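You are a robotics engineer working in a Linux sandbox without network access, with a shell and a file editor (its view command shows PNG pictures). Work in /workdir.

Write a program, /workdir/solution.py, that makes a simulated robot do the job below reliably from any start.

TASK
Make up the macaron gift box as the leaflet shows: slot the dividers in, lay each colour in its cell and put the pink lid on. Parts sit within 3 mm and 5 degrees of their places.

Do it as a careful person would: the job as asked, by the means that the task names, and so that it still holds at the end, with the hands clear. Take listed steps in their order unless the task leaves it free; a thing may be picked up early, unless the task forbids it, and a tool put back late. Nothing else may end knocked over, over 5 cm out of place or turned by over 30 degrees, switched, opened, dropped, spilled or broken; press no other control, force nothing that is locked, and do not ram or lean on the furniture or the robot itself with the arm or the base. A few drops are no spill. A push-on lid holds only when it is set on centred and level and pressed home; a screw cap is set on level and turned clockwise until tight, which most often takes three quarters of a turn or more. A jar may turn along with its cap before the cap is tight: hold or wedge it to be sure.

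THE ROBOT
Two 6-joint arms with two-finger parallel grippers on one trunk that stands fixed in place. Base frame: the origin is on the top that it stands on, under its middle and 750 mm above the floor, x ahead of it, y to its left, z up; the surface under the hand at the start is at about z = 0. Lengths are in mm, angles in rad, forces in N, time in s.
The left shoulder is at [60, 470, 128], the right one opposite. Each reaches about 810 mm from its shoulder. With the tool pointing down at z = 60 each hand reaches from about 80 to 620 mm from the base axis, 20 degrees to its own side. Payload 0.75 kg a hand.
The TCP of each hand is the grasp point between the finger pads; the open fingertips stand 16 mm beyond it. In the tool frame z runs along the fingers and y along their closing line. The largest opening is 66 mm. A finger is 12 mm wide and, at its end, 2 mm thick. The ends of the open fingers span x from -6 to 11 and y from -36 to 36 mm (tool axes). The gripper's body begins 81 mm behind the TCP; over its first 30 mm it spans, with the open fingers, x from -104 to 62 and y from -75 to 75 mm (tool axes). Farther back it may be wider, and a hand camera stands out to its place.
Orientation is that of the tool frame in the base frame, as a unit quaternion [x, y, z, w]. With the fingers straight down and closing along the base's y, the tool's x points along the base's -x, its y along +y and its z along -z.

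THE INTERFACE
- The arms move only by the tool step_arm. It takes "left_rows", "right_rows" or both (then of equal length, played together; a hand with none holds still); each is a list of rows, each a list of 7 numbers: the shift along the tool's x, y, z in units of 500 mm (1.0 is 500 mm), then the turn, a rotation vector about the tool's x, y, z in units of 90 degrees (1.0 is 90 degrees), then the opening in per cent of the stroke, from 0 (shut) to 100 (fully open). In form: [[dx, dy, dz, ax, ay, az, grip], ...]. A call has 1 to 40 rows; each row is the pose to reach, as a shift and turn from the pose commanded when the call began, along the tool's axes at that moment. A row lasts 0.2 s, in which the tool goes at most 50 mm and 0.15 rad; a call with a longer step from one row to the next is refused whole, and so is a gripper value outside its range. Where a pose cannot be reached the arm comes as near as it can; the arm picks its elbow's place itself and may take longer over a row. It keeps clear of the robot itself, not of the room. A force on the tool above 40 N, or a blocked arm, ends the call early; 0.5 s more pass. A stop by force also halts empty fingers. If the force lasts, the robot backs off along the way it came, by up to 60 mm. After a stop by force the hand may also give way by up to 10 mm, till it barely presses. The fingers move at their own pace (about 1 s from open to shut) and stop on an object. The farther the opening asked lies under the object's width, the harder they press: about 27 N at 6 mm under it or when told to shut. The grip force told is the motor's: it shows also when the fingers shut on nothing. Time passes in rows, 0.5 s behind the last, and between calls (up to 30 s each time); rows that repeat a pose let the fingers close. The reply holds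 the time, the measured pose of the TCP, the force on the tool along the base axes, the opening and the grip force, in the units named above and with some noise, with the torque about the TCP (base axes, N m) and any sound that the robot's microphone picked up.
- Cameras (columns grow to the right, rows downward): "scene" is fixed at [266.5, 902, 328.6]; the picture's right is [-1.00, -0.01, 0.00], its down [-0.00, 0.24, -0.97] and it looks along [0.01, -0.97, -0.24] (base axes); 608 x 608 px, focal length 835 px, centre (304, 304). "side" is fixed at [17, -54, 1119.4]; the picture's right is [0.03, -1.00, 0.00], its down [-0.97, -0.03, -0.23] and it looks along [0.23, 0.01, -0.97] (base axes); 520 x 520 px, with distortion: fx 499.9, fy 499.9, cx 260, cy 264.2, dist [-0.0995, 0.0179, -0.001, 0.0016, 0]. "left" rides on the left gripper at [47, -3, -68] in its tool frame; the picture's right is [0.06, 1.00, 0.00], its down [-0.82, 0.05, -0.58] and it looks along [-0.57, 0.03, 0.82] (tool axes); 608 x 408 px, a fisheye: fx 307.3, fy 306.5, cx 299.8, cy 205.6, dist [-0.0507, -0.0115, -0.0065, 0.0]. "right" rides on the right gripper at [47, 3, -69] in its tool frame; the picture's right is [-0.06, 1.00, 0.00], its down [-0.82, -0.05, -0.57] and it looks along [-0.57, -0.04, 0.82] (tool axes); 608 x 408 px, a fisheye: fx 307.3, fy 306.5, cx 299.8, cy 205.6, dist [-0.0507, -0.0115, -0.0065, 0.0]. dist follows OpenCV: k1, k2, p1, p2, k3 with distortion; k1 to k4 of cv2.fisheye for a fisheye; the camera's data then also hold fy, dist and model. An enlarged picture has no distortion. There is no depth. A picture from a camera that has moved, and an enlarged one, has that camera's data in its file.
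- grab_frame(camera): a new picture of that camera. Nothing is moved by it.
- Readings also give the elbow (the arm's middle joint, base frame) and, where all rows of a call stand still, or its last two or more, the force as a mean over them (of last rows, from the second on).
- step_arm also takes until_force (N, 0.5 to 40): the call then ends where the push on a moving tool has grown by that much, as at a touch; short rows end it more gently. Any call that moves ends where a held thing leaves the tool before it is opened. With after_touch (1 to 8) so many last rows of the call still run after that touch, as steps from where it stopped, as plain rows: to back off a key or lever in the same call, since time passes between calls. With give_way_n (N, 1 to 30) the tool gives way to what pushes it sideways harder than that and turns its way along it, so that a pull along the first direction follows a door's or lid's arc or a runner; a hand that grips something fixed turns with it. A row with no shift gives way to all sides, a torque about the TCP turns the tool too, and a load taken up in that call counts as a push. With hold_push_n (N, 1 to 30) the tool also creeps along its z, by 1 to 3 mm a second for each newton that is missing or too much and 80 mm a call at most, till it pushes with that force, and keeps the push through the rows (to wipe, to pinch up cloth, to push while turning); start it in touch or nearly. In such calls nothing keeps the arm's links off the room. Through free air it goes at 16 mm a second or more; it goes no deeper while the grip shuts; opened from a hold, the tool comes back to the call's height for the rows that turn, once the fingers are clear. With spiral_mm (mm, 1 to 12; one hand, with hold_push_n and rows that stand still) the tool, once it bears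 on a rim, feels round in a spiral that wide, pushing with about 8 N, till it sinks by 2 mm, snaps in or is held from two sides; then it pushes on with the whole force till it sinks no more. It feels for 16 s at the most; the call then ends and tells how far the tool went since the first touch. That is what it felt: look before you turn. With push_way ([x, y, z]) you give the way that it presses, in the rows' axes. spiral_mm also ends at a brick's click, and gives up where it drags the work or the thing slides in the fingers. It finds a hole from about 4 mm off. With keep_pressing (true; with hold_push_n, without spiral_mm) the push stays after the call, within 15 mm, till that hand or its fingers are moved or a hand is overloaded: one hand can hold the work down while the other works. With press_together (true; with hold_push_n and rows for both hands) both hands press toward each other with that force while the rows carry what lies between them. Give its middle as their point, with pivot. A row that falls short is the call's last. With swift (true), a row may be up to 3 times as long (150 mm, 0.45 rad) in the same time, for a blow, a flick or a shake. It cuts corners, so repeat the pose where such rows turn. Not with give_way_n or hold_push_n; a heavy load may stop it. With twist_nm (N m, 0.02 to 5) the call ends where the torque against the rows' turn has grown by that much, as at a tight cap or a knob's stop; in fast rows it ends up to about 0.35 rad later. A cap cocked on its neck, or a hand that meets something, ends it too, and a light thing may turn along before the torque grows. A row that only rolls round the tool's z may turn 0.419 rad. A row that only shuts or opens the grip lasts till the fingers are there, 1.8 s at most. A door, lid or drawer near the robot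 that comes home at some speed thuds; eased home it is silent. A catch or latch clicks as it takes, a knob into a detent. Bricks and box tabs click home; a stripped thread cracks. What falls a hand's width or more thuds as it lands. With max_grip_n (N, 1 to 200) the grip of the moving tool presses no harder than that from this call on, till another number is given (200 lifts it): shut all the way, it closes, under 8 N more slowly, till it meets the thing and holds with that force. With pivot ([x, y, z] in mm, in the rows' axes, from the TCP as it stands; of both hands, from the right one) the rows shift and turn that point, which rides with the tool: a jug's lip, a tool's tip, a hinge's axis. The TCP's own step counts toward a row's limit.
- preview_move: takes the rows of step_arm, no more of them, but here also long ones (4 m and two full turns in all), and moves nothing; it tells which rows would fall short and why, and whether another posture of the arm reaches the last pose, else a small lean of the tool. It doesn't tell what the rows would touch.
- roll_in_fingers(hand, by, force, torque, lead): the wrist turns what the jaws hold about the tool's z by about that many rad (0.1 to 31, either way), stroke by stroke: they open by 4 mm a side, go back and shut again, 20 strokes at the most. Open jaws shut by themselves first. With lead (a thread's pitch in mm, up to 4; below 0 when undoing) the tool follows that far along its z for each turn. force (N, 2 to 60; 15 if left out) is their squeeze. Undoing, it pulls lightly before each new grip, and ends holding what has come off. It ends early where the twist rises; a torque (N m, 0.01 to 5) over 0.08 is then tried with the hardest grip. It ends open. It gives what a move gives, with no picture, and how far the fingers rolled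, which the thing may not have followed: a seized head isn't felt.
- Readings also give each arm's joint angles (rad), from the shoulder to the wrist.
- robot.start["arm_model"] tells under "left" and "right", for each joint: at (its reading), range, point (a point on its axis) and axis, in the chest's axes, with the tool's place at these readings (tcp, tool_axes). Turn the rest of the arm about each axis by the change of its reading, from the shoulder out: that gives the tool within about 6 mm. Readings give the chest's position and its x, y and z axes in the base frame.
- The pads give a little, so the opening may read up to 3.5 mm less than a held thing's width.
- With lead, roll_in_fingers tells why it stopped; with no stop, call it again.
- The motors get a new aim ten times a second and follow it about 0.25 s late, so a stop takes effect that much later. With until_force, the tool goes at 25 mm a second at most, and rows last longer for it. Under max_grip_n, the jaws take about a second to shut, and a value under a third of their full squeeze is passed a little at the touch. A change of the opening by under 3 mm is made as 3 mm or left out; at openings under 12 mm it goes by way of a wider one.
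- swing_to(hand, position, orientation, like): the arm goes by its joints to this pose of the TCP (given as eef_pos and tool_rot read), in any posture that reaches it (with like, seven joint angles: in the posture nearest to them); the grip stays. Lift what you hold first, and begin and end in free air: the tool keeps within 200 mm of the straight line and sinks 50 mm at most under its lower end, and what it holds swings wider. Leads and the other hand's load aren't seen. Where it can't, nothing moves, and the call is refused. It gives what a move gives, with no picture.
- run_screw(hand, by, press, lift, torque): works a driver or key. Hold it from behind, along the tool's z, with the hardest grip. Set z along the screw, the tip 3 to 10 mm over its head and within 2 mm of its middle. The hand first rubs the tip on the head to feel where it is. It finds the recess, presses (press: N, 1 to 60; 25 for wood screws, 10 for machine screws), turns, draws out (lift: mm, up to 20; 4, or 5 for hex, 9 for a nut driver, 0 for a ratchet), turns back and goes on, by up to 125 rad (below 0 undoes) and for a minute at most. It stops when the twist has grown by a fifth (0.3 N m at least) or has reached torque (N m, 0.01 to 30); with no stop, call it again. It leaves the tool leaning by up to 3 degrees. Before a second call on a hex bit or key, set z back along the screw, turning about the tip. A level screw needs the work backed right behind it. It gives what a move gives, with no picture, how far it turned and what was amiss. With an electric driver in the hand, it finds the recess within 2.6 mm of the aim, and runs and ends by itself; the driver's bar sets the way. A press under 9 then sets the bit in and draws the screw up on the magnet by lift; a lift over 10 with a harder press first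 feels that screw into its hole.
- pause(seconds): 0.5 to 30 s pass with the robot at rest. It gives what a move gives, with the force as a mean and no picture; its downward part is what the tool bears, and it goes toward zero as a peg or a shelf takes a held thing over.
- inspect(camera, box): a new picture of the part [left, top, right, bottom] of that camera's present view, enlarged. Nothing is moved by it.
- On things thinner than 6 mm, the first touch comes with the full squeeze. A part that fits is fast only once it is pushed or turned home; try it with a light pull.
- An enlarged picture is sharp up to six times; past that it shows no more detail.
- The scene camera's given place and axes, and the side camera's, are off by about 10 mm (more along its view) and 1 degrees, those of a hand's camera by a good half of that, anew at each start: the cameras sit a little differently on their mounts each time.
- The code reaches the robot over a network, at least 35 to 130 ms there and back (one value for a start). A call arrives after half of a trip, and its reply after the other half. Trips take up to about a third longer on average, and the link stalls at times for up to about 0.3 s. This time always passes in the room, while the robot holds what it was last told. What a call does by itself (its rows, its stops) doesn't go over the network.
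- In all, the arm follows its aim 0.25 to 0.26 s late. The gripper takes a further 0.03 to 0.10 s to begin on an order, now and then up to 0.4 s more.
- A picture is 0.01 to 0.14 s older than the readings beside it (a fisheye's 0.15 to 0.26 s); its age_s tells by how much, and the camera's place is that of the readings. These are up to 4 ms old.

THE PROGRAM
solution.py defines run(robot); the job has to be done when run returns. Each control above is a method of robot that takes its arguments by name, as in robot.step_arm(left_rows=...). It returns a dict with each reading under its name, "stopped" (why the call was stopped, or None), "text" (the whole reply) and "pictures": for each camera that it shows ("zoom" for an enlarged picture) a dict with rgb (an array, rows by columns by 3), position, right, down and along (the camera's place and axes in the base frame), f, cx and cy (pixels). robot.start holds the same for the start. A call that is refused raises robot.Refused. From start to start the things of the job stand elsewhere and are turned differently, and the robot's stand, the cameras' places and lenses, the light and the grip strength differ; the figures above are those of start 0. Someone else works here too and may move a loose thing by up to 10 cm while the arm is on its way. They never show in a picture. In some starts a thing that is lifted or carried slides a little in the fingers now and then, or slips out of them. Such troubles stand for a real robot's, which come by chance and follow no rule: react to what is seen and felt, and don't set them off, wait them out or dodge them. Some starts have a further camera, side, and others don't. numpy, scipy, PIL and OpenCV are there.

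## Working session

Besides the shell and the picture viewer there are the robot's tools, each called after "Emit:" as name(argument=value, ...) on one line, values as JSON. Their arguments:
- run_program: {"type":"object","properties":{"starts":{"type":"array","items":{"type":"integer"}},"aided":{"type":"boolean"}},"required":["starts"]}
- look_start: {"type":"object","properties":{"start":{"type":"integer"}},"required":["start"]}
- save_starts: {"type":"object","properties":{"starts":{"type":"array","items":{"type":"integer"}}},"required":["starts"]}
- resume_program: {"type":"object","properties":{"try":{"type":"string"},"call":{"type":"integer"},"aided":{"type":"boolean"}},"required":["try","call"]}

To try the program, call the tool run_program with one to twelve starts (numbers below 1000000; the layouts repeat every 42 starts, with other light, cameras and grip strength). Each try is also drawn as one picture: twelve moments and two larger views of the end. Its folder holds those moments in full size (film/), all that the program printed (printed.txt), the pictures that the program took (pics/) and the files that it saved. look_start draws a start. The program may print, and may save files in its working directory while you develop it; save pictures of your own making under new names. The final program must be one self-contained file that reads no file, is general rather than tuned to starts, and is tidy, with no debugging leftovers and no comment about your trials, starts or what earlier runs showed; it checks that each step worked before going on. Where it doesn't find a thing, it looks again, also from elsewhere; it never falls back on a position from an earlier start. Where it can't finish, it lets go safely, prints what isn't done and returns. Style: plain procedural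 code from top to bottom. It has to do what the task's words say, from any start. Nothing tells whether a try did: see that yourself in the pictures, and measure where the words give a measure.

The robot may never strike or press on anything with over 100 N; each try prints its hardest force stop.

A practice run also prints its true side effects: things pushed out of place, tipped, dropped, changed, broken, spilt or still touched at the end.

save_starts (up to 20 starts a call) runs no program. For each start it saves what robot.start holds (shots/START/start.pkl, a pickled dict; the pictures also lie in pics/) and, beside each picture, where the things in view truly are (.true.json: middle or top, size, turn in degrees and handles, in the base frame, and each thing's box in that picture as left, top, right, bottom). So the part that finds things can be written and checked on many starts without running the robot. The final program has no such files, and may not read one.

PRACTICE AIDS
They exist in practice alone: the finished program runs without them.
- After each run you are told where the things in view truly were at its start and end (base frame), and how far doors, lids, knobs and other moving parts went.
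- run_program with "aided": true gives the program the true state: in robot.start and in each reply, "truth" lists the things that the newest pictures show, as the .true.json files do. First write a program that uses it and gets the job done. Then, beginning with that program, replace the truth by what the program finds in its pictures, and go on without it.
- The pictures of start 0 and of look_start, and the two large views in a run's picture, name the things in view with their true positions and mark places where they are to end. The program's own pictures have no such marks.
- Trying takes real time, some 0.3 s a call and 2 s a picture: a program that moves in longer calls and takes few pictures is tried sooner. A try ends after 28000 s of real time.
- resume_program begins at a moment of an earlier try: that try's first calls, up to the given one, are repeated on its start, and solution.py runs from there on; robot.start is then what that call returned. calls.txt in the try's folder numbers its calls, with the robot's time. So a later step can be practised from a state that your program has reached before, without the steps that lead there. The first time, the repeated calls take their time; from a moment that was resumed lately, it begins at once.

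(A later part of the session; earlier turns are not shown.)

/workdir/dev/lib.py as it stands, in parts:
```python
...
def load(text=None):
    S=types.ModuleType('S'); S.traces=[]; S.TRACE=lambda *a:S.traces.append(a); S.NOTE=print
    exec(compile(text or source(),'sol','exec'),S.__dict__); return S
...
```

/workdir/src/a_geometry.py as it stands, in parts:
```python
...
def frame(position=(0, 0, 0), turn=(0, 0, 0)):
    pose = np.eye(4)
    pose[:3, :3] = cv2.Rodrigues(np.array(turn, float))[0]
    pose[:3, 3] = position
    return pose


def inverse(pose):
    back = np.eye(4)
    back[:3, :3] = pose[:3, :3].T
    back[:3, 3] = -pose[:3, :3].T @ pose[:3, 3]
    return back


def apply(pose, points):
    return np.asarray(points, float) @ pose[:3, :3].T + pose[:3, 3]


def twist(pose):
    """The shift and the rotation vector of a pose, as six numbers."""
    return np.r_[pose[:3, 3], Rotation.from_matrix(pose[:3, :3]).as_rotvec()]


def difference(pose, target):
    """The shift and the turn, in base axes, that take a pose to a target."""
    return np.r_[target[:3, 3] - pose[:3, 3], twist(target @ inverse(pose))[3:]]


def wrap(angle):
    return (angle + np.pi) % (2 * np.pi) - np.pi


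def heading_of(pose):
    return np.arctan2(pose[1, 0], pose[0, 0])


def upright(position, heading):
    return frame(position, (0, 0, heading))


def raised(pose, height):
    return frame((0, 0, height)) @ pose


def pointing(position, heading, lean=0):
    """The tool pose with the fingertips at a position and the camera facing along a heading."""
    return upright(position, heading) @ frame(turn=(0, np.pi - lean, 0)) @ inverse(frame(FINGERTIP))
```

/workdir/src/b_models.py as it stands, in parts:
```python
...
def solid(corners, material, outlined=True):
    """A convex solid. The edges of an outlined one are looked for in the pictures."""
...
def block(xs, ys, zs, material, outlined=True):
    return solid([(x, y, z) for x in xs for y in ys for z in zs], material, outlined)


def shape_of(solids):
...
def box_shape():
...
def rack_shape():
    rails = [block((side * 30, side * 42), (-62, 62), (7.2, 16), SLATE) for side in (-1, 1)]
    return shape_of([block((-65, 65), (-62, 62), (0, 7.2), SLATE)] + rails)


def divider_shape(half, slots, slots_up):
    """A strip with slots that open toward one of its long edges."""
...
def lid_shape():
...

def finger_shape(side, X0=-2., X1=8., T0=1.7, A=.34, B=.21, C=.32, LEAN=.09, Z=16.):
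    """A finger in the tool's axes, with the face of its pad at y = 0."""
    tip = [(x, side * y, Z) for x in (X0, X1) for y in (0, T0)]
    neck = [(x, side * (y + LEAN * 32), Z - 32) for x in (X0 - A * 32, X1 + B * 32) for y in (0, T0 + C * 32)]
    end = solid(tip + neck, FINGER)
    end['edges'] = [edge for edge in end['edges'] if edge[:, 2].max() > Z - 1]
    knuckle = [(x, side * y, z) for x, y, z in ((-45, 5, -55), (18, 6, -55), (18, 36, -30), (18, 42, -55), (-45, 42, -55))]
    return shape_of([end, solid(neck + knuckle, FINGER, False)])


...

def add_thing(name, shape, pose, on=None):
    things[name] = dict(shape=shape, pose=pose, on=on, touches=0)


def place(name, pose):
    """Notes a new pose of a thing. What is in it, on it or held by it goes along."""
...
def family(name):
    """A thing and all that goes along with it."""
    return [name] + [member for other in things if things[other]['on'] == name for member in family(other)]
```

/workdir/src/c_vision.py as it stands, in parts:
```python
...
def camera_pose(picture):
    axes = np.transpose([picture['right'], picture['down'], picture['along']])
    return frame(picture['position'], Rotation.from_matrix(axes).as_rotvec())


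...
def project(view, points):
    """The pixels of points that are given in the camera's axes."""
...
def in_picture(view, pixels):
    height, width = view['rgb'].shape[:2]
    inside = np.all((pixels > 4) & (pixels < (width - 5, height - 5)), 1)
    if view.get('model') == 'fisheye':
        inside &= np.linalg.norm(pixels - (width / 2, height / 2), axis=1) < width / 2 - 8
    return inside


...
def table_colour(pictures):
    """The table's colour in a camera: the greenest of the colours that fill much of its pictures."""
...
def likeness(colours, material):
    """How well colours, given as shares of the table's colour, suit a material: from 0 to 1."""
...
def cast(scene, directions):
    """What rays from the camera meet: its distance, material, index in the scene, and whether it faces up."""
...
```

View /workdir/tmp/a.png

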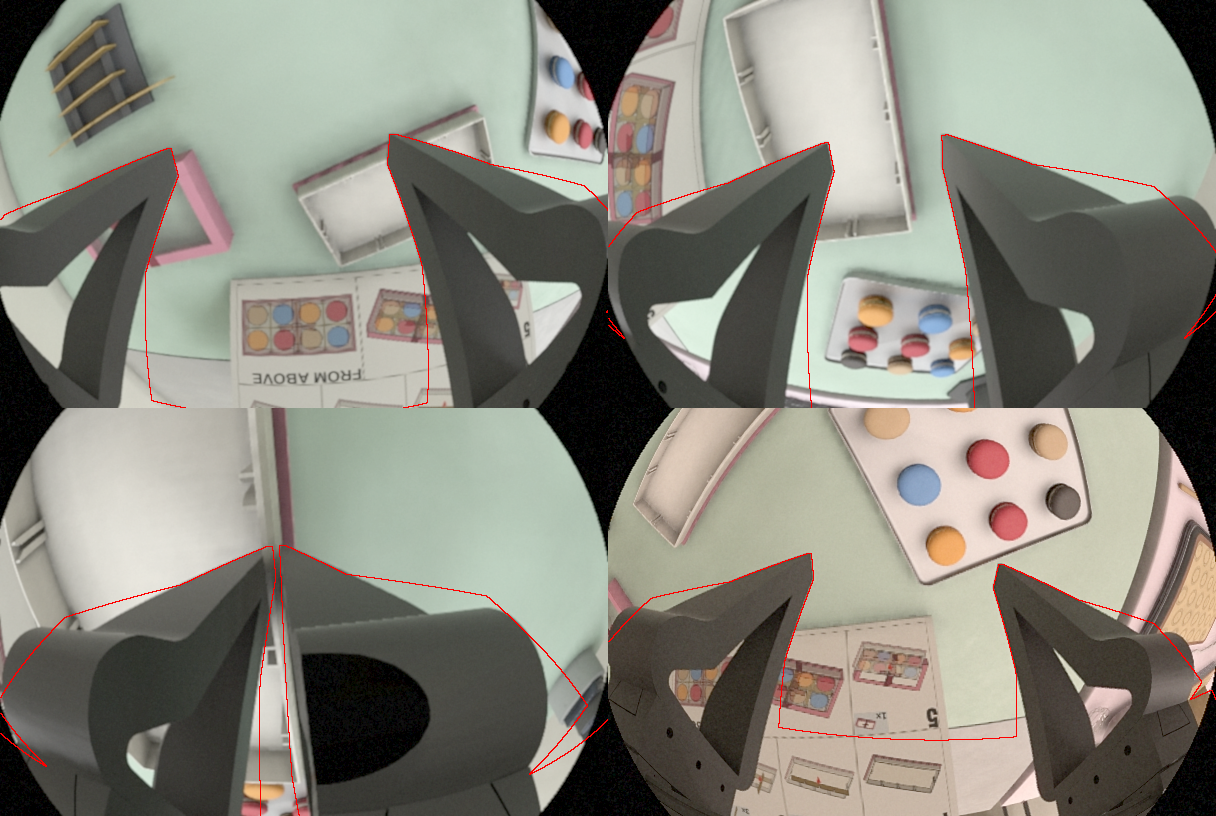

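```bash
cd /workdir; python3 - <<'E'
s=open('src/b_models.py').read()
a=s.index('def finger_shape'); b=s.index('def add_thing')
s=s[:a]+'''def finger_shape(side):
    """A finger in the tool's axes, with the face of its pad at y = 0."""
    tip = [(x, side * y, 16) for x in (-2, 8) for y in (0, 1.7)]
    neck = [(x, side * y, -16) for x in (-12.9, 14.7) for y in (2.9, 14.8)]
    knuckle = [(x, side * y, z) for x, y, z in ((-26, 7, -55), (18, 7, -55), (15, 36, -30), (18, 46, -55), (-26, 46, -55))]
    end = solid(tip + neck, FINGER)
    end['edges'] = [edge for edge in end['edges'] if edge[:, 2].max() > 0]
    return shape_of([end, solid(neck + knuckle, FINGER, False)])


def hand_shape():
    return shape_of([block((-104, 20), (-75, 75), (-200, -85), FINGER, False)])


'''+s[b:]
open('src/b_models.py','w').write(s)
E
cat > src/d_arms.py <<'E'

# ---------------------------------------------------------------- the arms

def set_up_arm(robot, hand):
    """Takes an arm's joints and its camera's nominal mount from what the robot tells at the start."""
    model = robot.start['arm_model'][hand]
    joints = [index for index, axis in enumerate(model['axis']) if np.any(axis)]
    axes = np.array(model['axis'], float)[joints]
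    chest = np.array(robot.start['chest position'])
    tool = frame(chest + model['tcp'], Rotation.from_matrix(np.transpose(model['tool_axes'])).as_rotvec())
    mount = inverse(tool) @ camera_pose(robot.start['pictures'][hand])
    angles = np.array(model['at'])[joints]
    arms[hand] = dict(axes=axes / np.linalg.norm(axes, axis=1)[:, None], points=chest + np.array(model['point'])[joints],
                      first_angles=angles, first_tool=tool, limits=np.array(model['range'])[joints],
                      nominal_mount=mount, mount=mount, errors=np.zeros(16), angles=angles, command=angles,
                      play=np.array([5, 11, 8, 4, 3, 5]) / 1000, side=np.zeros(6), lag=np.zeros(6),
                      opening=FULL_GAP, gap=robot.start[hand + '_finger_gap'],
                      white=table_colour([robot.start['pictures'][hand]]))
    add_thing(hand, hand_shape(), tool)
    for side in (-1, 1):
        add_thing(f'{hand} finger {side}', finger_shape(side), tool, hand)
    note_hand(hand)


def read_tool(hand, angles):
    """The tool's pose as the robot reads it at these joint angles, and its Jacobian."""
    arm, pose, axes, points = arms[hand], np.eye(4), [], []
    for axis, point, turn in zip(arm['axes'], arm['points'], angles - arm['first_angles']):
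        axes.append(pose[:3, :3] @ axis)
        points.append(apply(pose, point))
        joint = frame(turn=axis * turn)
        joint[:3, 3] = point - joint[:3, :3] @ point
        pose = pose @ joint
    pose = pose @ arm['first_tool']
    return pose, np.c_[np.cross(axes, pose[:3, 3] - points), axes].T


def true_tool(hand, angles, errors=None):
    """The same with the arm's errors: joint offsets, sag, and a misfit at the hand."""
    errors = arms[hand]['errors'] if errors is None else errors
    sag = np.r_[0, errors[6:10], 0] * read_tool(hand, angles)[1][2] / 500
    pose, jacobian = read_tool(hand, angles + errors[:6] + sag)
    return pose @ frame(errors[10:13], errors[13:]), jacobian


def solve(hand, target, angles, kinematics=true_tool):
    """The joint angles near the given ones that bring the tool to a pose, or None."""
    for _ in range(30):
        pose, jacobian = kinematics(hand, angles)
        miss = difference(pose, target)
        if np.abs(miss * (1, 1, 1, 200, 200, 200)).max() < 0.01:
            return angles
        step = np.linalg.lstsq(jacobian, miss, rcond=1e-7)[0]
        angles = angles + step / max(1, np.abs(step).max() / 0.4)
    return None


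def shoulder(hand):
    return arms[hand]['points'][1]


def bearing(hand, point):
    """The heading from an arm's shoulder to a point."""
    return np.arctan2(point[1] - shoulder(hand)[1], point[0] - shoulder(hand)[0])


def posture(hand, target):
    """The joint angles for a tool pose, with the elbow up; None if that is not well within reach."""
    arm = arms[hand]
    wrist = apply(target, (0, 0, -200))
    if not 130 < np.linalg.norm((wrist - shoulder(hand))[:2]) < np.linalg.norm(wrist - shoulder(hand)) + 1 < 597:
        return None
    outward = bearing(hand, wrist)
    seed = np.array([outward, 0.3, 1.3, 0, 1.5, wrap(outward - heading_of(target) + np.pi)])
    angles = solve(hand, target, seed * (arm['axes'][0, 2], 1, 1, 1, 1, arm['axes'][0, 2]))
    if angles is None:
        return None
    angles = wrap(angles)
    inside = np.all((angles > arm['limits'][:, 0] + 0.05) & (angles < arm['limits'][:, 1] - 0.05))
    return angles if inside and angles[2] > 0.33 and angles[4] > 0.3 else None


def crowding(target):
    """How far a hand at this pose juts toward the leaflet at the table's back, or toward the trunk."""
    x, y, z = apply(target, [(-135, 0, -150), (-104, 40, -85), (-104, -40, -85), (70, 0, -70),
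                             (30, 78, -85), (30, -78, -85)]).T
    leaflet = np.minimum(np.minimum(x - 0.5 * z - 430, 300 - np.abs(y)), 320 - z)
    return max(0, leaflet.max(), (110 - np.hypot(x, y)).max())


def easiest(hand, options, cost=lambda option: 0):
    """Of several options, each a list of tool poses, the one that the arm reaches most easily, or None."""
    rated = []
    for option in options:
        postures = [posture(hand, target) for target in option]
        if all(angles is not None for angles in postures):
            rolls = [arms[hand]['angles'][5]] + [angles[5] for angles in postures]
            effort = np.abs(np.diff(rolls)).sum() + 10 * max(0, np.abs(rolls[1:]).max() - 2.4)
            rated.append((effort + max(map(crowding, option)) + cost(option), option))
    return min(rated, key=lambda entry: entry[0])[1] if rated else None


def note_hand(hand):
    """Puts the hand, its fingers and its load where the newest readings say."""
    tool = true_tool(hand, arms[hand]['angles'])[0]
    place(hand, tool)
    for side in (-1, 1):
        things[f'{hand} finger {side}']['pose'] = tool @ frame((0, side * arms[hand]['gap'] / 2, 0))


def note_readings(reply):
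    for hand, arm in arms.items():
        pose = frame(reply[hand + '_eef_pos'], Rotation.from_quat(reply[hand + '_tool_rot']).as_rotvec())
        seed = np.delete(reply[hand + '_joint angles'], 2)
        angles = solve(hand, pose, seed, read_tool)
        arm.update(angles=seed if angles is None else angles, gap=reply[hand + '_finger_gap'])
        note_hand(hand)


def drive(robot, hand, commands, **limits):
    """Sends joint commands as rows. Returns whether all of them ran to their end."""
    arm = arms[hand]
    for first in range(0, len(commands), 40):
        back = inverse(read_tool(hand, arm['command'])[0])
        rows = [twist(back @ read_tool(hand, command)[0]) / np.repeat((500, np.pi / 2), 3)
                for command in commands[first:first + 40]]
        rows = [row.tolist() + [float(np.clip(100 * arm['opening'] / FULL_GAP, 0, 100))] for row in rows]
        reply = robot.step_arm(**{hand + '_rows': rows}, **limits)
        note_readings(reply)
        arm['command'] = commands[first:first + 40][-1]
        if reply['stopped'] or f'{hand} hand out of reach' in reply['text']:
            NOTE('cut short', hand, reply['stopped'], reply['text'][-420:-130] if not reply['stopped'] else '')  #dev
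            arm.update(command=arm['angles'], side=np.zeros(6))
            return False
    return True


def move(robot, hand, target, pace=35, touching=False, **limits):
    """Moves the tool along a straight line, by at most pace mm a row. Returns whether it went all the way.

    Friction leaves each joint some play behind its command, so the command leads it by that much.
    Where the joints come to rest tells how large the play is, unless the tool is touching something.
    """
    arm, goal = arms[hand], posture(hand, target)
    if goal is None:
        NOTE('no posture', hand, target[:3, 3], heading_of(target))  #dev
        return False
    start, origin, side = arm['angles'], things[hand]['pose'][:3, 3], arm['side']
    distance = np.linalg.norm(target[:3, 3] - origin)
    turn = np.linalg.norm(difference(things[hand]['pose'], target)[3:])
    count = int(1.3 * max(distance / pace, turn / 0.1, np.abs(goal - start).max() / 0.1)) + 1
    shares = np.arange(1, count + 1) / count
    angles, commands = start, [arm['command']]
    for share in shares - 0.3 * np.sin(2 * np.pi * shares) / (2 * np.pi):
        between = start + share * (goal - start)
        pose = true_tool(hand, between)[0]
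        pose[:3, 3] = origin + share * (target[:3, 3] - origin)
        previous, angles = angles, solve(hand, pose, between)
        angles = between if angles is None else angles
        side = np.where(np.abs(angles - previous) * count > 0.0008, np.sign(angles - previous), 0)
        command = angles + side * arm['play']
        step = difference(read_tool(hand, commands[-1])[0], read_tool(hand, command)[0])
        parts = int(max(np.linalg.norm(step[:3]) / 46, np.linalg.norm(step[3:]) / 0.135)) + 1
        commands += list(np.linspace(commands[-1], command, parts + 1)[1:])
    if not drive(robot, hand, commands[1:] + commands[-1:], **limits):
        return False
    if not touching:
        excess = arm['command'] - arm['angles'] - side * arm['play']
        moved = (side != 0) & (side * (arm['angles'] - start) > 0.001) | (np.abs(goal - start) > 0.03) & (side != 0)
        turned = moved & (side * arm['side'] < 0)
        arm['play'] = np.clip(arm['play'] + 0.12 * turned * side * excess, 0.002, 0.02)
        arm['side'] = np.where(moved, side, arm['side'])
        arm['command'] = arm['command'] - 0.4 * np.where(side != 0, excess, 0)
    ERR(hand, goal, side, distance)  #dev
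    return True


def settle(robot, hand, target, tolerance=0.8, pace=20):
    """Moves in free air, and corrects until the tool is within a tolerance of the target."""
    for _ in range(5):
        if not move(robot, hand, target, pace):
            return False
        miss = difference(things[hand]['pose'], target)
        if max(np.abs(miss[:3]).max(), 100 * np.abs(miss[3:]).max()) < tolerance:
            break
    return True


def set_fingers(robot, hand, opening, force=200):
    """Opens or shuts the fingers while the arm stands still. Returns the gap at which they stop."""
    arms[hand]['opening'] = opening
    drive(robot, hand, [arms[hand]['command']] * 3, max_grip_n=force)
    for _ in range(6):
        gap = arms[hand]['gap']
        drive(robot, hand, [arms[hand]['command']])
        if abs(arms[hand]['gap'] - gap) < 0.3:
            break
    return arms[hand]['gap']


def rise(robot, hand, height, pace=20):
    """Lifts the fingertips to a height, and draws them inward where that is out of reach."""
    pose = things[hand]['pose']
    climb = height - apply(pose, FINGERTIP)[2]
    outward = upright((0, 0, 0), bearing(hand, pose[:3, 3]))[:3, 0]
    for inward in range(0, 200, 10):
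        target = frame(np.array((0, 0, climb)) - inward * outward) @ pose
        if climb > 1 and posture(hand, target) is not None:
            return move(robot, hand, target, pace)
    return climb <= 1


def travel(robot, hand, target, height=80, pace=35):
    """Goes to a pose without letting the fingertips sink under a height on the way."""
    rise(robot, hand, height)
    above = raised(target, max(0, height - apply(target, FINGERTIP)[2]))
    if above[2, 3] > target[2, 3] + 3 and posture(hand, above) is not None:
        move(robot, hand, above, pace)
    return move(robot, hand, target, pace)


def park(robot, hand):
    """Draws a hand back to its own side of the table."""
    travel(robot, hand, pointing(shoulder(hand) * (0, 0.9, 0) + (290, 0, 190), 0), 110)

E
cat > src/e_finding.py <<'E'

# ---------------------------------------------------------------- finding things

RESTING = (10, 10, 2, 0.01, 0.01, 0.08)
UNSURE = (25, 25, 25, 0.08, 0.08, 0.15)
GRID = np.stack(np.meshgrid(np.arange(0, 780, 4), np.arange(-700, 700, 4), indexing='ij'), -1)


def as_view(hand, picture):
    """A picture with its camera's true pose, and with its colours as shares of the table's."""
    arm = arms[hand]
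    angles = solve(hand, camera_pose(picture) @ inverse(arm['nominal_mount']), arm['angles'], read_tool)
    arm['angles'] = arm['angles'] if angles is None else angles
    note_hand(hand)
    return dict(picture, hand=hand, angles=arm['angles'], pose=things[hand]['pose'] @ arm['mount'],
                image=picture['rgb'] / arm['white'])


def take_view(robot, hand):
    return as_view(hand, robot.grab_frame(camera=hand)['pictures'][hand])


def enlarged_view(robot, hand, point, radius):
    """An enlarged picture of the room round a point."""
    lens = robot.start['pictures'][hand]
    seen = apply(inverse(things[hand]['pose'] @ arms[hand]['mount']), point)
    half = min(200, radius * lens['f'] / np.linalg.norm(seen))
    middle = np.clip(project(lens, seen)[0], half, np.array(lens['rgb'].shape[1::-1]) - half)
    part = [int(value) for value in np.r_[middle - half, middle + half]]
    return as_view(hand, robot.inspect(camera=hand, box=part)['pictures']['zoom'])


def find_mount(hand, view):
    """Finds how a camera truly sits on its hand from where it sees the fingertips."""
    tool, best = things[hand]['pose'], (None, 0)
    for shift in ((0, 0), (8, 0), (-8, 0), (0, 8), (0, -8), (8, 8), (-8, -8), (8, -8), (-8, 8)):
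        if best[1] < 0.85:
            trial = fit(view, hand, (8, 8, 8, 0.015, 0.015, 0.015), tool @ frame(shift + (0,)))
            best = max(best, trial, key=lambda result: result[1])
    if best[1] > 0.6:
        arms[hand]['mount'] = inverse(best[0]) @ view['pose']
    return best[1] > 0.6


def viewpoint(hand, point, heading=None, distance=190, lean=0):
    """A tool pose from which the camera sees a point just short of the fingertips.

    The tool leans outward by the given angle, and by more where it would not reach otherwise.
    """
    outward = bearing(hand, point)
    heading = outward if heading is None else heading
    for back in range(0, 300, 50):
        for angle in np.arange(lean, 1, 0.1):
            aim = upright(point, outward) @ frame(turn=(0, -angle, 0)) @ upright((0, 0, 0), heading - outward)
            target = aim @ frame((0.36 * distance - 22, 0, distance)) @ frame(turn=(0, np.pi, 0))
            target[:3, 3] += aim[:3, 0] * (44 - 0.72 * distance) - back * upright((0, 0, 0), outward)[:3, 0]
            if posture(hand, target) is not None:
                return target
    return things[hand]['pose']


def sweep(robot, hand):
    """Pictures of a hand's side of the table."""
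    views = []
    for ahead in (180, 330, 480, 610):
        travel(robot, hand, viewpoint(hand, (ahead, 0.45 * shoulder(hand)[1], 0), 0, 300))
        views.append(take_view(robot, hand))
    return views


def from_above(view, height):
    """The colours that a picture shows at the points of the grid, and how steeply it sees them (0: not at all)."""
    hand = view['hand']
    camera = true_tool(hand, view['angles'])[0] @ arms[hand]['mount']
    points = np.c_[GRID.reshape(-1, 2), np.full(GRID.size // 2, height)]
    steep = (camera[2, 3] - height) / np.linalg.norm(points - camera[:3, 3], axis=1)
    seen = apply(inverse(camera), points)
    pixels = project(view, seen)
    clear = in_picture(view, pixels) & (steep > 0.5)
    to_camera = inverse(things[hand]['pose'] @ arms[hand]['mount'])
    scene = [(things[name]['shape'], to_camera @ things[name]['pose']) for name in family(hand)]
    clear[clear] = cast(scene, seen[clear] / np.linalg.norm(seen[clear], axis=1)[:, None])[2] < 0
    colours = cv2.remap(cv2.GaussianBlur(view['image'], (0, 0), 1), pixels.reshape(GRID.shape).astype(np.float32),
                        None, cv2.INTER_LINEAR)
    return colours, (steep * clear).reshape(GRID.shape[:2])


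def mosaic(views, height):
    """The table from above, each spot from the picture that sees it most steeply, and which spots are seen."""
    colours, steep = map(np.array, zip(*(from_above(view, height) for view in views)))
    return np.take_along_axis(colours, steep.argmax(0)[None, ..., None], 0)[0], steep.max(0) > 0


def rectangle(half, heading, hole=(-1, -1)):
    """A filter that takes the mean over a turned rectangle of the grid, less a hole in it."""
    span = np.arange(-36, 37) * 4
    x, y = np.meshgrid(span, span, indexing='ij')
    along = np.abs(x * np.cos(heading) + y * np.sin(heading))
    across = np.abs(y * np.cos(heading) - x * np.sin(heading))
    inside = (along <= half[0]) & (across <= half[1]) & ((along > hole[0]) | (across > hole[1]))
    return (inside / inside.sum()).astype(np.float32)


def peaks(scores, least, apart):
    """The grid indices of the highest scores that lie some mm apart, best first."""
    scores, found = scores.copy(), []
    while scores.max() > least and len(found) < 6:
        found.append(np.unravel_index(scores.argmax(), scores.shape))
        scores[np.linalg.norm(GRID - GRID[found[-1]], axis=2) < apart] = -np.inf
    return found


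def candidates(views, name):
    """The likeliest poses of a thing in some pictures, by its colours and outline from above."""
    if 'macaron' in name:
        colours, seen = mosaic(views, 19)
        like = (likeness(colours, things[name]['shape']['materials'][0]) * seen).astype(np.float32)
        disc = cv2.filter2D(like, -1, rectangle((13, 13), 0))
        scores = disc - cv2.filter2D(like, -1, rectangle((34, 34), 0, (26, 26)))
        return [frame((*GRID[peak], 4)) for peak in peaks(scores, 0.25, 34)]
    half, hole, materials, height = {'box': ((102, 52), (-1, -1), (CARD, GOLD, BLUE, BEIGE, RED, ORANGE), 13),
                                     'lid': ((106, 56), (88, 38), (PINK, WINE), 22),
                                     'rack': ((65, 62), (-1, -1), (SLATE, GOLD), 8)}[name]
    colours, seen = mosaic(views, height)
    like = np.where(seen, np.max([likeness(colours, material) for material in materials], 0), 0.25)
    table = np.where(seen, likeness(colours, TABLE), 0.5)
    headings = np.arange(0, np.pi, np.pi / 36)
    scores = np.array([cv2.filter2D(like, -1, rectangle(half, heading, hole))
                       * cv2.filter2D(table, -1, rectangle(np.add(half, 24), heading, np.add(half, 8)))
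                       for heading in headings])
    return [upright((*GRID[peak], 0), headings[scores[:, peak[0], peak[1]].argmax()])
            for peak in peaks(scores.max(0), 0.15, 80)[:3]]


def nearest_turn(pose, old, turns):
    """The pose of a thing that looks the same so many times a turn, turned to lie nearest to its old one."""
    step = 2 * np.pi / turns
    return pose @ upright((0, 0, 0), step * np.round(wrap(heading_of(old) - heading_of(pose)) / step))


def search(view, name, slack):
    """Looks for a thing anywhere near the middle of a picture. Returns its pose and the share of its edges."""
    old, best = things[name]['pose'], (None, 0)
    for start in candidates([view], name)[:2]:
        start = nearest_turn(start, old, 2)
        for turn in (0, np.pi / 2, np.pi, -np.pi / 2) if name == 'rack' else (0,):
            if best[1] < 0.8:
                best = max(best, fit(view, name, slack, start @ upright((0, 0, 0), turn)), key=lambda result: result[1])
    return best


def look(robot, hand, name, slack=RESTING):
    """Takes a picture and notes where a thing stands in it. Returns whether it was found."""
    view, thing = take_view(robot, hand), things[name]
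    expected = upright(thing['pose'][:3, 3] * (1, 1, 0), heading_of(thing['pose']))
    pose, share = fit(view, name, slack, expected)
    if share < 0.7:
        pose, share = max((pose, share), search(view, name, np.maximum(slack, (15, 15, 0, 0, 0, 0.1))),
                          key=lambda result: result[1])
    if share < 0.5:
        return False
    if slack is RESTING and np.linalg.norm(pose[:2, 3] - expected[:2, 3]) > 8:
        thing['touches'] += 1
    place(name, pose)
    sightings.append(dict(hand=hand, angles=view['angles'], spot=(name, thing['touches']),
                          seen=inverse(view['pose']) @ pose))
    return True


def calibrate():
    """Finds the errors of the arms under which the sightings agree and show the things flat on the table."""
    spread = np.tile(np.r_[0.02, 0.02, 0.02, 0.05, 0.05, 0.05, [0.015] * 4, 1, 1, 1, [0.005] * 3], len(HANDS))
    spots = {sighting['spot'] for sighting in sightings}
    groups = [[sighting['spot'] == spot for sighting in sightings] for spot in spots]

    def misfits(shares):
        errors = dict(zip(HANDS, np.split(shares * spread, len(HANDS))))
        poses = np.array([true_tool(sighting['hand'], sighting['angles'], errors[sighting['hand']])[0]
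                          @ arms[sighting['hand']]['mount'] @ sighting['seen'] for sighting in sightings])
        parts = [shares, poses[:, 2, 3], 200 * poses[:, 2, :2].ravel()]
        for group in groups:
            headings = np.arctan2(poses[group, 1, 0], poses[group, 0, 0])
            flat = np.c_[poses[group, :2, 3], 150 * wrap(2 * (headings - headings[0]))]
            parts.append((flat - flat.mean(0)).ravel())
        return np.concatenate(parts)

    result = least_squares(misfits, np.concatenate([arms[hand]['errors'] for hand in HANDS]) / spread,
                           loss='soft_l1', f_scale=2, max_nfev=15)
    for hand, errors in zip(HANDS, np.split(result.x * spread, len(HANDS))):
        arms[hand]['errors'] = errors
        note_hand(hand)
    for sighting in sightings:
        name, touches = sighting['spot']
        if touches == things[name]['touches']:
            place(name, true_tool(sighting['hand'], sighting['angles'])[0] @ arms[sighting['hand']]['mount']
                  @ sighting['seen'])
    NOTE('calibrated', len(sightings), np.sqrt(np.mean(result.fun[32:] ** 2)).round(2), np.abs(result.fun[32:]).max().round(1))  #dev


def find(robot, hand, name, slack=RESTING, views=None):
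    """Looks at a thing from above. If it isn't there, looks over the table for it and tries again."""
    spots = [things[name]['pose']] if views is None else candidates(views, name)
    for attempt in range(2):
        for pose in spots:
            place(name, nearest_turn(pose, things[name]['pose'], 2))
            across = heading_of(pose) + np.pi / 2
            outward = bearing(hand, pose[:3, 3])
            heading = outward + wrap(2 * (across - outward)) / 2 + attempt * 0.8
            travel(robot, hand, viewpoint(hand, pose[:3, 3], heading))
            if look(robot, hand, name, slack):
                return True
        if attempt == 0:
            spots = candidates(sweep(robot, hand), name)
    return False


def survey(robot, hand, names):
    """Finds the named things, and looks at them from several sides to calibrate the arm.

    Returns the pictures of the hand's side of the table, or None if a thing isn't there.
    """
    views = sweep(robot, hand)
    arms[hand]['white'] = table_colour(views)
    for view in views:
        view['image'] = view['rgb'] / arms[hand]['white']
    if not any(find_mount(hand, take_view(robot, hand)) for _ in range(2)):
        return None
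    for name in names:
        first = name == names[0]
        if not find(robot, hand, name, UNSURE, None if things[name]['pose'][2, 3] > -100 else views):
            print(f'The {name} is not to be seen.')
            return None
        calibrate()
        for turn, distance, lean in ((1.4, 150, 0), (-1.4, 160, 0.1), (0, 150, 0.4))[:3 if first else 1]:
            point = things[name]['pose'][:3, 3]
            travel(robot, hand, viewpoint(hand, point, bearing(hand, point) + turn, distance, lean))
            look(robot, hand, name, UNSURE)
        calibrate()
    return views

E
cat > src/z_run.py <<'E'

def set_up(robot):
    """Starts afresh, with the things that are yet to be found far under the table."""
    for store in (arms, things, sightings):
        store.clear()
    for hand in HANDS:
        set_up_arm(robot, hand)
    unseen = frame((0, 0, -1000))
    add_thing('box', box_shape(), unseen)
    add_thing('lid', lid_shape(), unseen)
    add_thing('rack', rack_shape(), unseen)
    add_thing('long divider', divider_shape(98.5, [-50, 0, 50], True), unseen @ frame((0, 48, 8)), 'rack')
    for number in (1, 2, 3):
        add_thing(f'short divider {number}', divider_shape(48.5, [0], False), unseen @ frame((0, 48 - 32 * number, 8)), 'rack')


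def run(robot):
    set_up(robot)
    park(robot, 'left')
    views = survey(robot, 'right', ['box', 'rack', 'lid'])
    park(robot, 'right')
    views += survey(robot, 'left', ['box'])
    KEEP(views=views)  #dev
    for name in ('box', 'rack', 'lid', 'long divider'):
        NOTE(name, things[name]['pose'][:3, 3].round(1), np.degrees(heading_of(things[name]['pose'])).round(1))  #dev
    rng = np.random.default_rng(0)
    for hand in HANDS[::-1]:
        park(robot, 'left')
        spot = np.array([260, 0.1 * shoulder(hand)[1], 110])
        travel(robot, hand, pointing(spot, 0))
        for k in range(8):
            settle(robot, hand, pointing(spot + rng.normal(size=3) * 5, rng.normal() * 0.02))
            move(robot, hand, raised(things[hand]['pose'], -8), 4)
        park(robot, hand)
E
cat > dev/hook.py <<'E'


# ---- development harness
import pickle as _pk, time as _time, copy as _copy, traceback as _tb
np.set_printoptions(precision=2, suppress=True, linewidth=200)
_LOG = dict(calls=[], notes=[], fits=[], errs=[], keep={})
def NOTE(*a):
    s = '[%d] ' % len(_LOG['calls']) + ' '.join(str(x) for x in a); _LOG['notes'].append(s)
def KEEP(**k): pass
def ERR(hand, goal, side, distance):
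    a = arms[hand]; _LOG['errs'].append((len(_LOG['calls']), hand, distance, difference(things[hand]['pose'], true_tool(hand, goal)[0]), goal - a['angles'], side, a['play'].copy()))
def TRACE(view, name, samples, scores, r, share, change):
    _LOG['fits'].append((len(_LOG['calls']), name, dict(pixels=samples['pixels'].astype(np.float32), normals=samples['normals'].astype(np.float32)), scores.astype(np.float16), r.astype(np.float16), share, change))
class _Proxy:
    def __init__(s, robot): s._r = robot; s.start = robot.start; s.Refused = robot.Refused; _LOG['start'] = robot.start
    def __getattr__(s, n):
        def call(**k):
            try: r = getattr(s._r, n)(**k)
            except Exception as e:
                _LOG['calls'].append((n, k, {'refused': str(e)}, {})); raise
            _LOG['calls'].append((n, k, r, {a: (t['pose'].copy(), t['on']) for a, t in things.items()})); return r
        return call
_run = run
def run(robot):
    t0 = _time.process_time()
    try: _run(_Proxy(robot))
    except Exception: NOTE(_tb.format_exc()); print('CRASH', _tb.format_exc()[-600:])
    NOTE('cpu', round(_time.process_time() - t0)); _LOG['arms'] = arms; _LOG['sightings'] = sightings
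    _LOG['things'] = {a: (t['pose'].copy(), t['on']) for a, t in things.items()}
    _pk.dump(_LOG, open('log.pkl', 'wb'))
    open('notes.txt', 'w').write('\n'.join(_LOG['notes']) + '\n')
E
cat > dev/build.sh <<'E'
#!/bin/bash
cd /workdir
if [ "$1" = final ]; then cat src/*.py | grep -v '#dev$' > solution.py; else cat src/*.py dev/hook.py > solution.py; fi
python3 -m py_compile solution.py && wc -l solution.py
E
chmod +x dev/build.sh
python3 - <<'E'
s=open('/workdir/src/e_finding.py').read()
s=s.replace('''            target = aim @ frame((0.36 * distance - 22, 0, distance)) @ frame(turn=(0, np.pi, 0))
            target[:3, 3] += aim[:3, 0] * (44 - 0.72 * distance) - back * upright((0, 0, 0), outward)[:3, 0]
''','''            target = aim @ frame((22 - 0.36 * distance, 0, distance), (0, np.pi, 0))
            target[:3, 3] -= back * upright((0, 0, 0), outward)[:3, 0]
''')
open('/workdir/src/e_finding.py','w').write(s)
E
dev/build.sh
cat > tmp/t1.py <<'E'
import sys; sys.path.insert(0,'dev'); from lib import *
S=load(); st=pickle.load(open('shots/0/start.pkl','rb')); R=types.SimpleNamespace(start=st); S.set_up(R)
for h in S.HANDS:
    print(S.arms[h]['axes'][[0,5]], S.arms[h]['angles'], S.posture(h,S.things[h]['pose']))
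    for hd in(-2,-1,0,1,2,3): print(hd,S.posture(h,S.pointing((300,0,30),hd)))
    for a in(180,330,480,610): T=S.viewpoint(h,(a,.45*S.shoulder(h)[1],0),0,300); print(T[:3,3],T[:3,2],S.posture(h,T))
t=time.time(); S.posture('left',S.pointing((300,0,30),1)); print(time.time()-t)
E
python3 tmp/t1.py
```

```text
958 solution.py
[[ 0.    0.   -1.  ]
 [ 0.02 -0.02  1.  ]] [0.87 0.11 1.43 0.   1.63 0.87] [0.87 0.11 1.43 0.   1.63 0.87]
-2 [ 1.1   0.7   1.12 -0.    1.32 -0.9 ]
-1 [1.1  0.7  1.11 0.   1.33 0.1 ]
0 [1.09 0.7  1.12 0.   1.32 1.09]
1 [1.09 0.69 1.14 0.   1.31 2.09]
2 None
3 [ 1.1   0.69  1.14 -0.    1.31 -2.18]
[ 94.  211.5 300. ] [ 0.  0. -1.] [ 1.44 -0.3   1.64  0.    1.8   1.44]
[244.  211.5 300. ] [ 0.  0. -1.] [ 0.95 -0.11  1.46  0.    1.8   0.95]
[394.  211.5 300. ] [ 0. -0. -1.] [0.66 0.28 0.96 0.   1.91 0.66]
[471.46 236.19 278.56] [ 0.18 -0.08 -0.98] [ 0.52  0.29  1.02 -0.02  1.63  0.52]
[[ 0.    0.    1.  ]
 [-0.02 -0.02 -1.  ]] [0.96 0.57 0.8  0.   1.79 0.95] [0.96 0.57 0.8  0.   1.79 0.95]
-2 None
-1 [1.09 0.69 1.14 0.   1.31 2.09]
0 [1.09 0.7  1.12 0.   1.32 1.09]
1 [1.1  0.7  1.11 0.   1.33 0.1 ]
2 [ 1.1   0.7   1.12 -0.    1.32 -0.9 ]
3 [ 1.1   0.69  1.14 -0.    1.31 -1.9 ]
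[  94.  -211.5  300. ] [ 0. -0. -1.] [ 1.44 -0.3   1.64  0.    1.8   1.44]
[ 244.  -211.5  300. ] [ 0. -0. -1.] [ 0.95 -0.11  1.46  0.    1.8   0.95]
[ 394.  -211.5  300. ] [ 0.  0. -1.] [0.66 0.28 0.96 0.   1.91 0.66]
[ 471.46 -236.19  278.56] [ 0.18  0.08 -0.98] [ 0.52  0.29  1.02 -0.02  1.63  0.52]
0.007742404937744141
```

Emit:
run_program(starts=[0,1,5,7])

```text
start 0: the program ran to its end; ended at 238 s after 123 calls; force stops 0; side effects: none; picture: runs/011_start0/film.png
truly, at the start (base frame, mm): gift box middle [252.0, -35.0, 13.0], turned 130.0 degrees; long divider middle [288.0, -325.0, 20.0], turned -86.0 degrees; short divider middle [192.0, -332.0, 20.0], turned -86.0 degrees; short divider middle [224.0, -330.0, 20.0], turned -86.0 degrees; short divider middle [256.0, -327.0, 20.0], turned -86.0 degrees; red macaron middle [297.0, 273.0, 17.0], turned -67.0 degrees; orange macaron middle [393.0, 236.0, 17.0], turned -30.0 degrees; blue macaron middle [201.0, 311.0, 17.0], turned 7.0 degrees; beige macaron middle [259.0, 177.0, 17.0], turned 44.0 degrees; blue macaron middle [326.0, 206.0, 17.0], turned -56.0 degrees; beige macaron middle [268.0, 340.0, 17.0], turned -19.0 degrees; red macaron middle [364.0, 303.0, 17.0], turned 18.0 degrees; orange macaron middle [230.0, 244.0, 17.0], turned 55.0 degrees; gift box lid middle [478.0, -359.0, 26.0], turned 115.0 degrees; square tray middle [297.0, 273.0, 6.0], turned -67.0 degrees; black macaron middle [335.0, 369.0, 17.0], turned -67.0 degrees
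truly, at the end (base frame, mm): gift box middle [252.0, -35.0, 13.0], turned 130.0 degrees; long divider middle [288.0, -325.0, 20.0], turned -86.0 degrees; short divider middle [192.0, -332.0, 20.0], turned -86.0 degrees; short divider middle [224.0, -330.0, 20.0], turned -86.0 degrees; short divider middle [256.0, -327.0, 20.0], turned -86.0 degrees; red macaron middle [297.0, 273.0, 17.0], turned -67.0 degrees; orange macaron middle [393.0, 236.0, 17.0], turned -30.0 degrees; blue macaron middle [201.0, 311.0, 17.0], turned 7.0 degrees; beige macaron middle [259.0, 177.0, 17.0], turned 44.0 degrees; blue macaron middle [326.0, 206.0, 17.0], turned -56.0 degrees; beige macaron middle [268.0, 340.0, 17.0], turned -19.0 degrees; red macaron middle [364.0, 303.0, 17.0], turned 18.0 degrees; orange macaron middle [230.0, 244.0, 17.0], turned 55.0 degrees; gift box lid middle [478.0, -359.0, 26.0], turned 115.0 degrees; black macaron middle [335.0, 369.0, 17.0], turned -67.0 degrees; divider rack middle [240.0, -328.0, 8.0], turned -86.0 degrees

start 1: the program ran to its end; ended at 229 s after 122 calls; force stops 0; side effects: none; picture: runs/011_start1/film.png
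truly, at the start (base frame, mm): gift box middle [445.0, -43.0, 13.0], turned 111.0 degrees; long divider middle [316.0, -350.0, 20.0], turned -80.0 degrees; short divider middle [221.0, -367.0, 20.0], turned -80.0 degrees; short divider middle [253.0, -362.0, 20.0], turned -80.0 degrees; short divider middle [284.0, -356.0, 20.0], turned -80.0 degrees; red macaron middle [303.0, 245.0, 17.0], turned -95.0 degrees; orange macaron middle [370.0, 167.0, 17.0], turned -58.0 degrees; blue macaron middle [237.0, 324.0, 17.0], turned -21.0 degrees; beige macaron middle [225.0, 178.0, 17.0], turned 16.0 degrees; blue macaron middle [298.0, 173.0, 17.0], turned -84.0 degrees; beige macaron middle [309.0, 318.0, 17.0], turned -47.0 degrees; red macaron middle [376.0, 240.0, 17.0], turned -10.0 degrees; orange macaron middle [231.0, 251.0, 17.0], turned 27.0 degrees; gift box lid middle [450.0, -351.0, 26.0], turned -80.0 degrees; square tray middle [303.0, 245.0, 6.0], turned -95.0 degrees; black macaron middle [382.0, 312.0, 17.0], turned -95.0 degrees
truly, at the end (base frame, mm): gift box middle [445.0, -43.0, 13.0], turned 111.0 degrees; long divider middle [316.0, -350.0, 20.0], turned -80.0 degrees; short divider middle [221.0, -367.0, 20.0], turned -80.0 degrees; short divider middle [253.0, -362.0, 20.0], turned -80.0 degrees; short divider middle [284.0, -356.0, 20.0], turned -80.0 degrees; red macaron middle [303.0, 245.0, 17.0], turned -95.0 degrees; orange macaron middle [370.0, 167.0, 17.0], turned -58.0 degrees; blue macaron middle [237.0, 324.0, 17.0], turned -21.0 degrees; beige macaron middle [225.0, 178.0, 17.0], turned 16.0 degrees; blue macaron middle [298.0, 173.0, 17.0], turned -84.0 degrees; beige macaron middle [309.0, 318.0, 17.0], turned -47.0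 degrees; red macaron middle [376.0, 240.0, 17.0], turned -10.0 degrees; orange macaron middle [231.0, 251.0, 17.0], turned 27.0 degrees; gift box lid middle [450.0, -351.0, 26.0], turned -80.0 degrees; divider rack middle [268.0, -359.0, 8.0], turned -80.0 degrees; black macaron middle [382.0, 312.0, 17.0], turned -95.0 degrees

start 5: the program ran to its end; ended at 240 s after 117 calls; force stops 0; side effects: none; picture: runs/011_start5/film.png
truly, at the start (base frame, mm): gift box middle [303.0, -23.0, 13.0], turned 87.0 degrees; long divider middle [230.0, -272.0, 20.0], turned -110.0 degrees; short divider middle [139.0, -240.0, 20.0], turned -110.0 degrees; short divider middle [169.0, -251.0, 20.0], turned -110.0 degrees; short divider middle [199.0, -261.0, 20.0], turned -110.0 degrees; red macaron middle [336.0, 300.0, 17.0], turned -64.0 degrees; orange macaron middle [433.0, 267.0, 17.0], turned -27.0 degrees; blue macaron middle [238.0, 333.0, 17.0], turned 10.0 degrees; beige macaron middle [302.0, 202.0, 17.0], turned 47.0 degrees; blue macaron middle [368.0, 234.0, 17.0], turned -53.0 degrees; beige macaron middle [304.0, 365.0, 17.0], turned -16.0 degrees; red macaron middle [401.0, 332.0, 17.0], turned 21.0 degrees; orange macaron middle [270.0, 268.0, 17.0], turned 58.0 degrees; gift box lid middle [396.0, -314.0, 26.0], turned 101.0 degrees; divider rack middle [184.0, -256.0, 8.0], turned -110.0 degrees; square tray middle [336.0, 300.0, 6.0], turned -64.0 degrees
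truly, at the end (base frame, mm): gift box middle [303.0, -23.0, 13.0], turned 87.0 degrees; long divider middle [230.0, -272.0, 20.0], turned -110.0 degrees; short divider middle [139.0, -240.0, 20.0], turned -110.0 degrees; short divider middle [169.0, -251.0, 20.0], turned -110.0 degrees; short divider middle [199.0, -261.0, 20.0], turned -110.0 degrees; red macaron middle [336.0, 300.0, 17.0], turned -64.0 degrees; orange macaron middle [433.0, 267.0, 17.0], turned -27.0 degrees; blue macaron middle [238.0, 333.0, 17.0], turned 10.0 degrees; beige macaron middle [302.0, 202.0, 17.0], turned 47.0 degrees; blue macaron middle [368.0, 234.0, 17.0], turned -53.0 degrees; beige macaron middle [304.0, 365.0, 17.0], turned -16.0 degrees; red macaron middle [401.0, 332.0, 17.0], turned 21.0 degrees; orange macaron middle [270.0, 268.0, 17.0], turned 58.0 degrees; gift box lid middle [396.0, -314.0, 26.0], turned 101.0 degrees; black macaron middle [369.0, 398.0, 17.0], turned -64.0 degrees; square tray middle [336.0, 300.0, 6.0], turned -64.0 degrees

start 7: the program ran to its end; ended at 257 s after 131 calls; force stops 0; side effects: none; picture: runs/011_start7/film.png
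truly, at the start (base frame, mm): gift box middle [208.0, -128.0, 13.0], turned -16.0 degrees; long divider middle [322.0, -335.0, 20.0], turned -70.0 degrees; short divider middle [232.0, -369.0, 20.0], turned -70.0 degrees; short divider middle [262.0, -358.0, 20.0], turned -70.0 degrees; short divider middle [292.0, -347.0, 20.0], turned -70.0 degrees; red macaron middle [396.0, 158.0, 17.0], turned -81.0 degrees; orange macaron middle [479.0, 97.0, 17.0], turned -44.0 degrees; blue macaron middle [313.0, 220.0, 17.0], turned -7.0 degrees; beige macaron middle [335.0, 75.0, 17.0], turned 30.0 degrees; blue macaron middle [407.0, 86.0, 17.0], turned -70.0 degrees; beige macaron middle [385.0, 230.0, 17.0], turned -33.0 degrees; red macaron middle [468.0, 169.0, 17.0], turned 4.0 degrees; orange macaron middle [324.0, 147.0, 17.0], turned 41.0 degrees; gift box lid middle [537.0, -359.0, 26.0], turned 142.0 degrees; square tray middle [396.0, 158.0, 6.0], turned -81.0 degrees; divider rack middle [277.0, -352.0, 8.0], turned -70.0 degrees
truly, at the end (base frame, mm): gift box middle [208.0, -128.0, 13.0], turned -16.0 degrees; long divider middle [322.0, -335.0, 20.0], turned -70.0 degrees; short divider middle [232.0, -369.0, 20.0], turned -70.0 degrees; short divider middle [262.0, -358.0, 20.0], turned -70.0 degrees; short divider middle [292.0, -347.0, 20.0], turned -70.0 degrees; red macaron middle [396.0, 158.0, 17.0], turned -81.0 degrees; orange macaron middle [479.0, 97.0, 17.0], turned -44.0 degrees; blue macaron middle [313.0, 220.0, 17.0], turned -7.0 degrees; beige macaron middle [335.0, 75.0, 17.0], turned 30.0 degrees; blue macaron middle [407.0, 86.0, 17.0], turned -70.0 degrees; beige macaron middle [385.0, 230.0, 17.0], turned -33.0 degrees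; red macaron middle [468.0, 169.0, 17.0], turned 4.0 degrees; orange macaron middle [324.0, 147.0, 17.0], turned 41.0 degrees; gift box lid middle [537.0, -359.0, 26.0], turned 142.0 degrees; divider rack middle [277.0, -352.0, 8.0], turned -70.0 degrees; black macaron middle [457.0, 241.0, 17.0], turned -81.0 degrees
```

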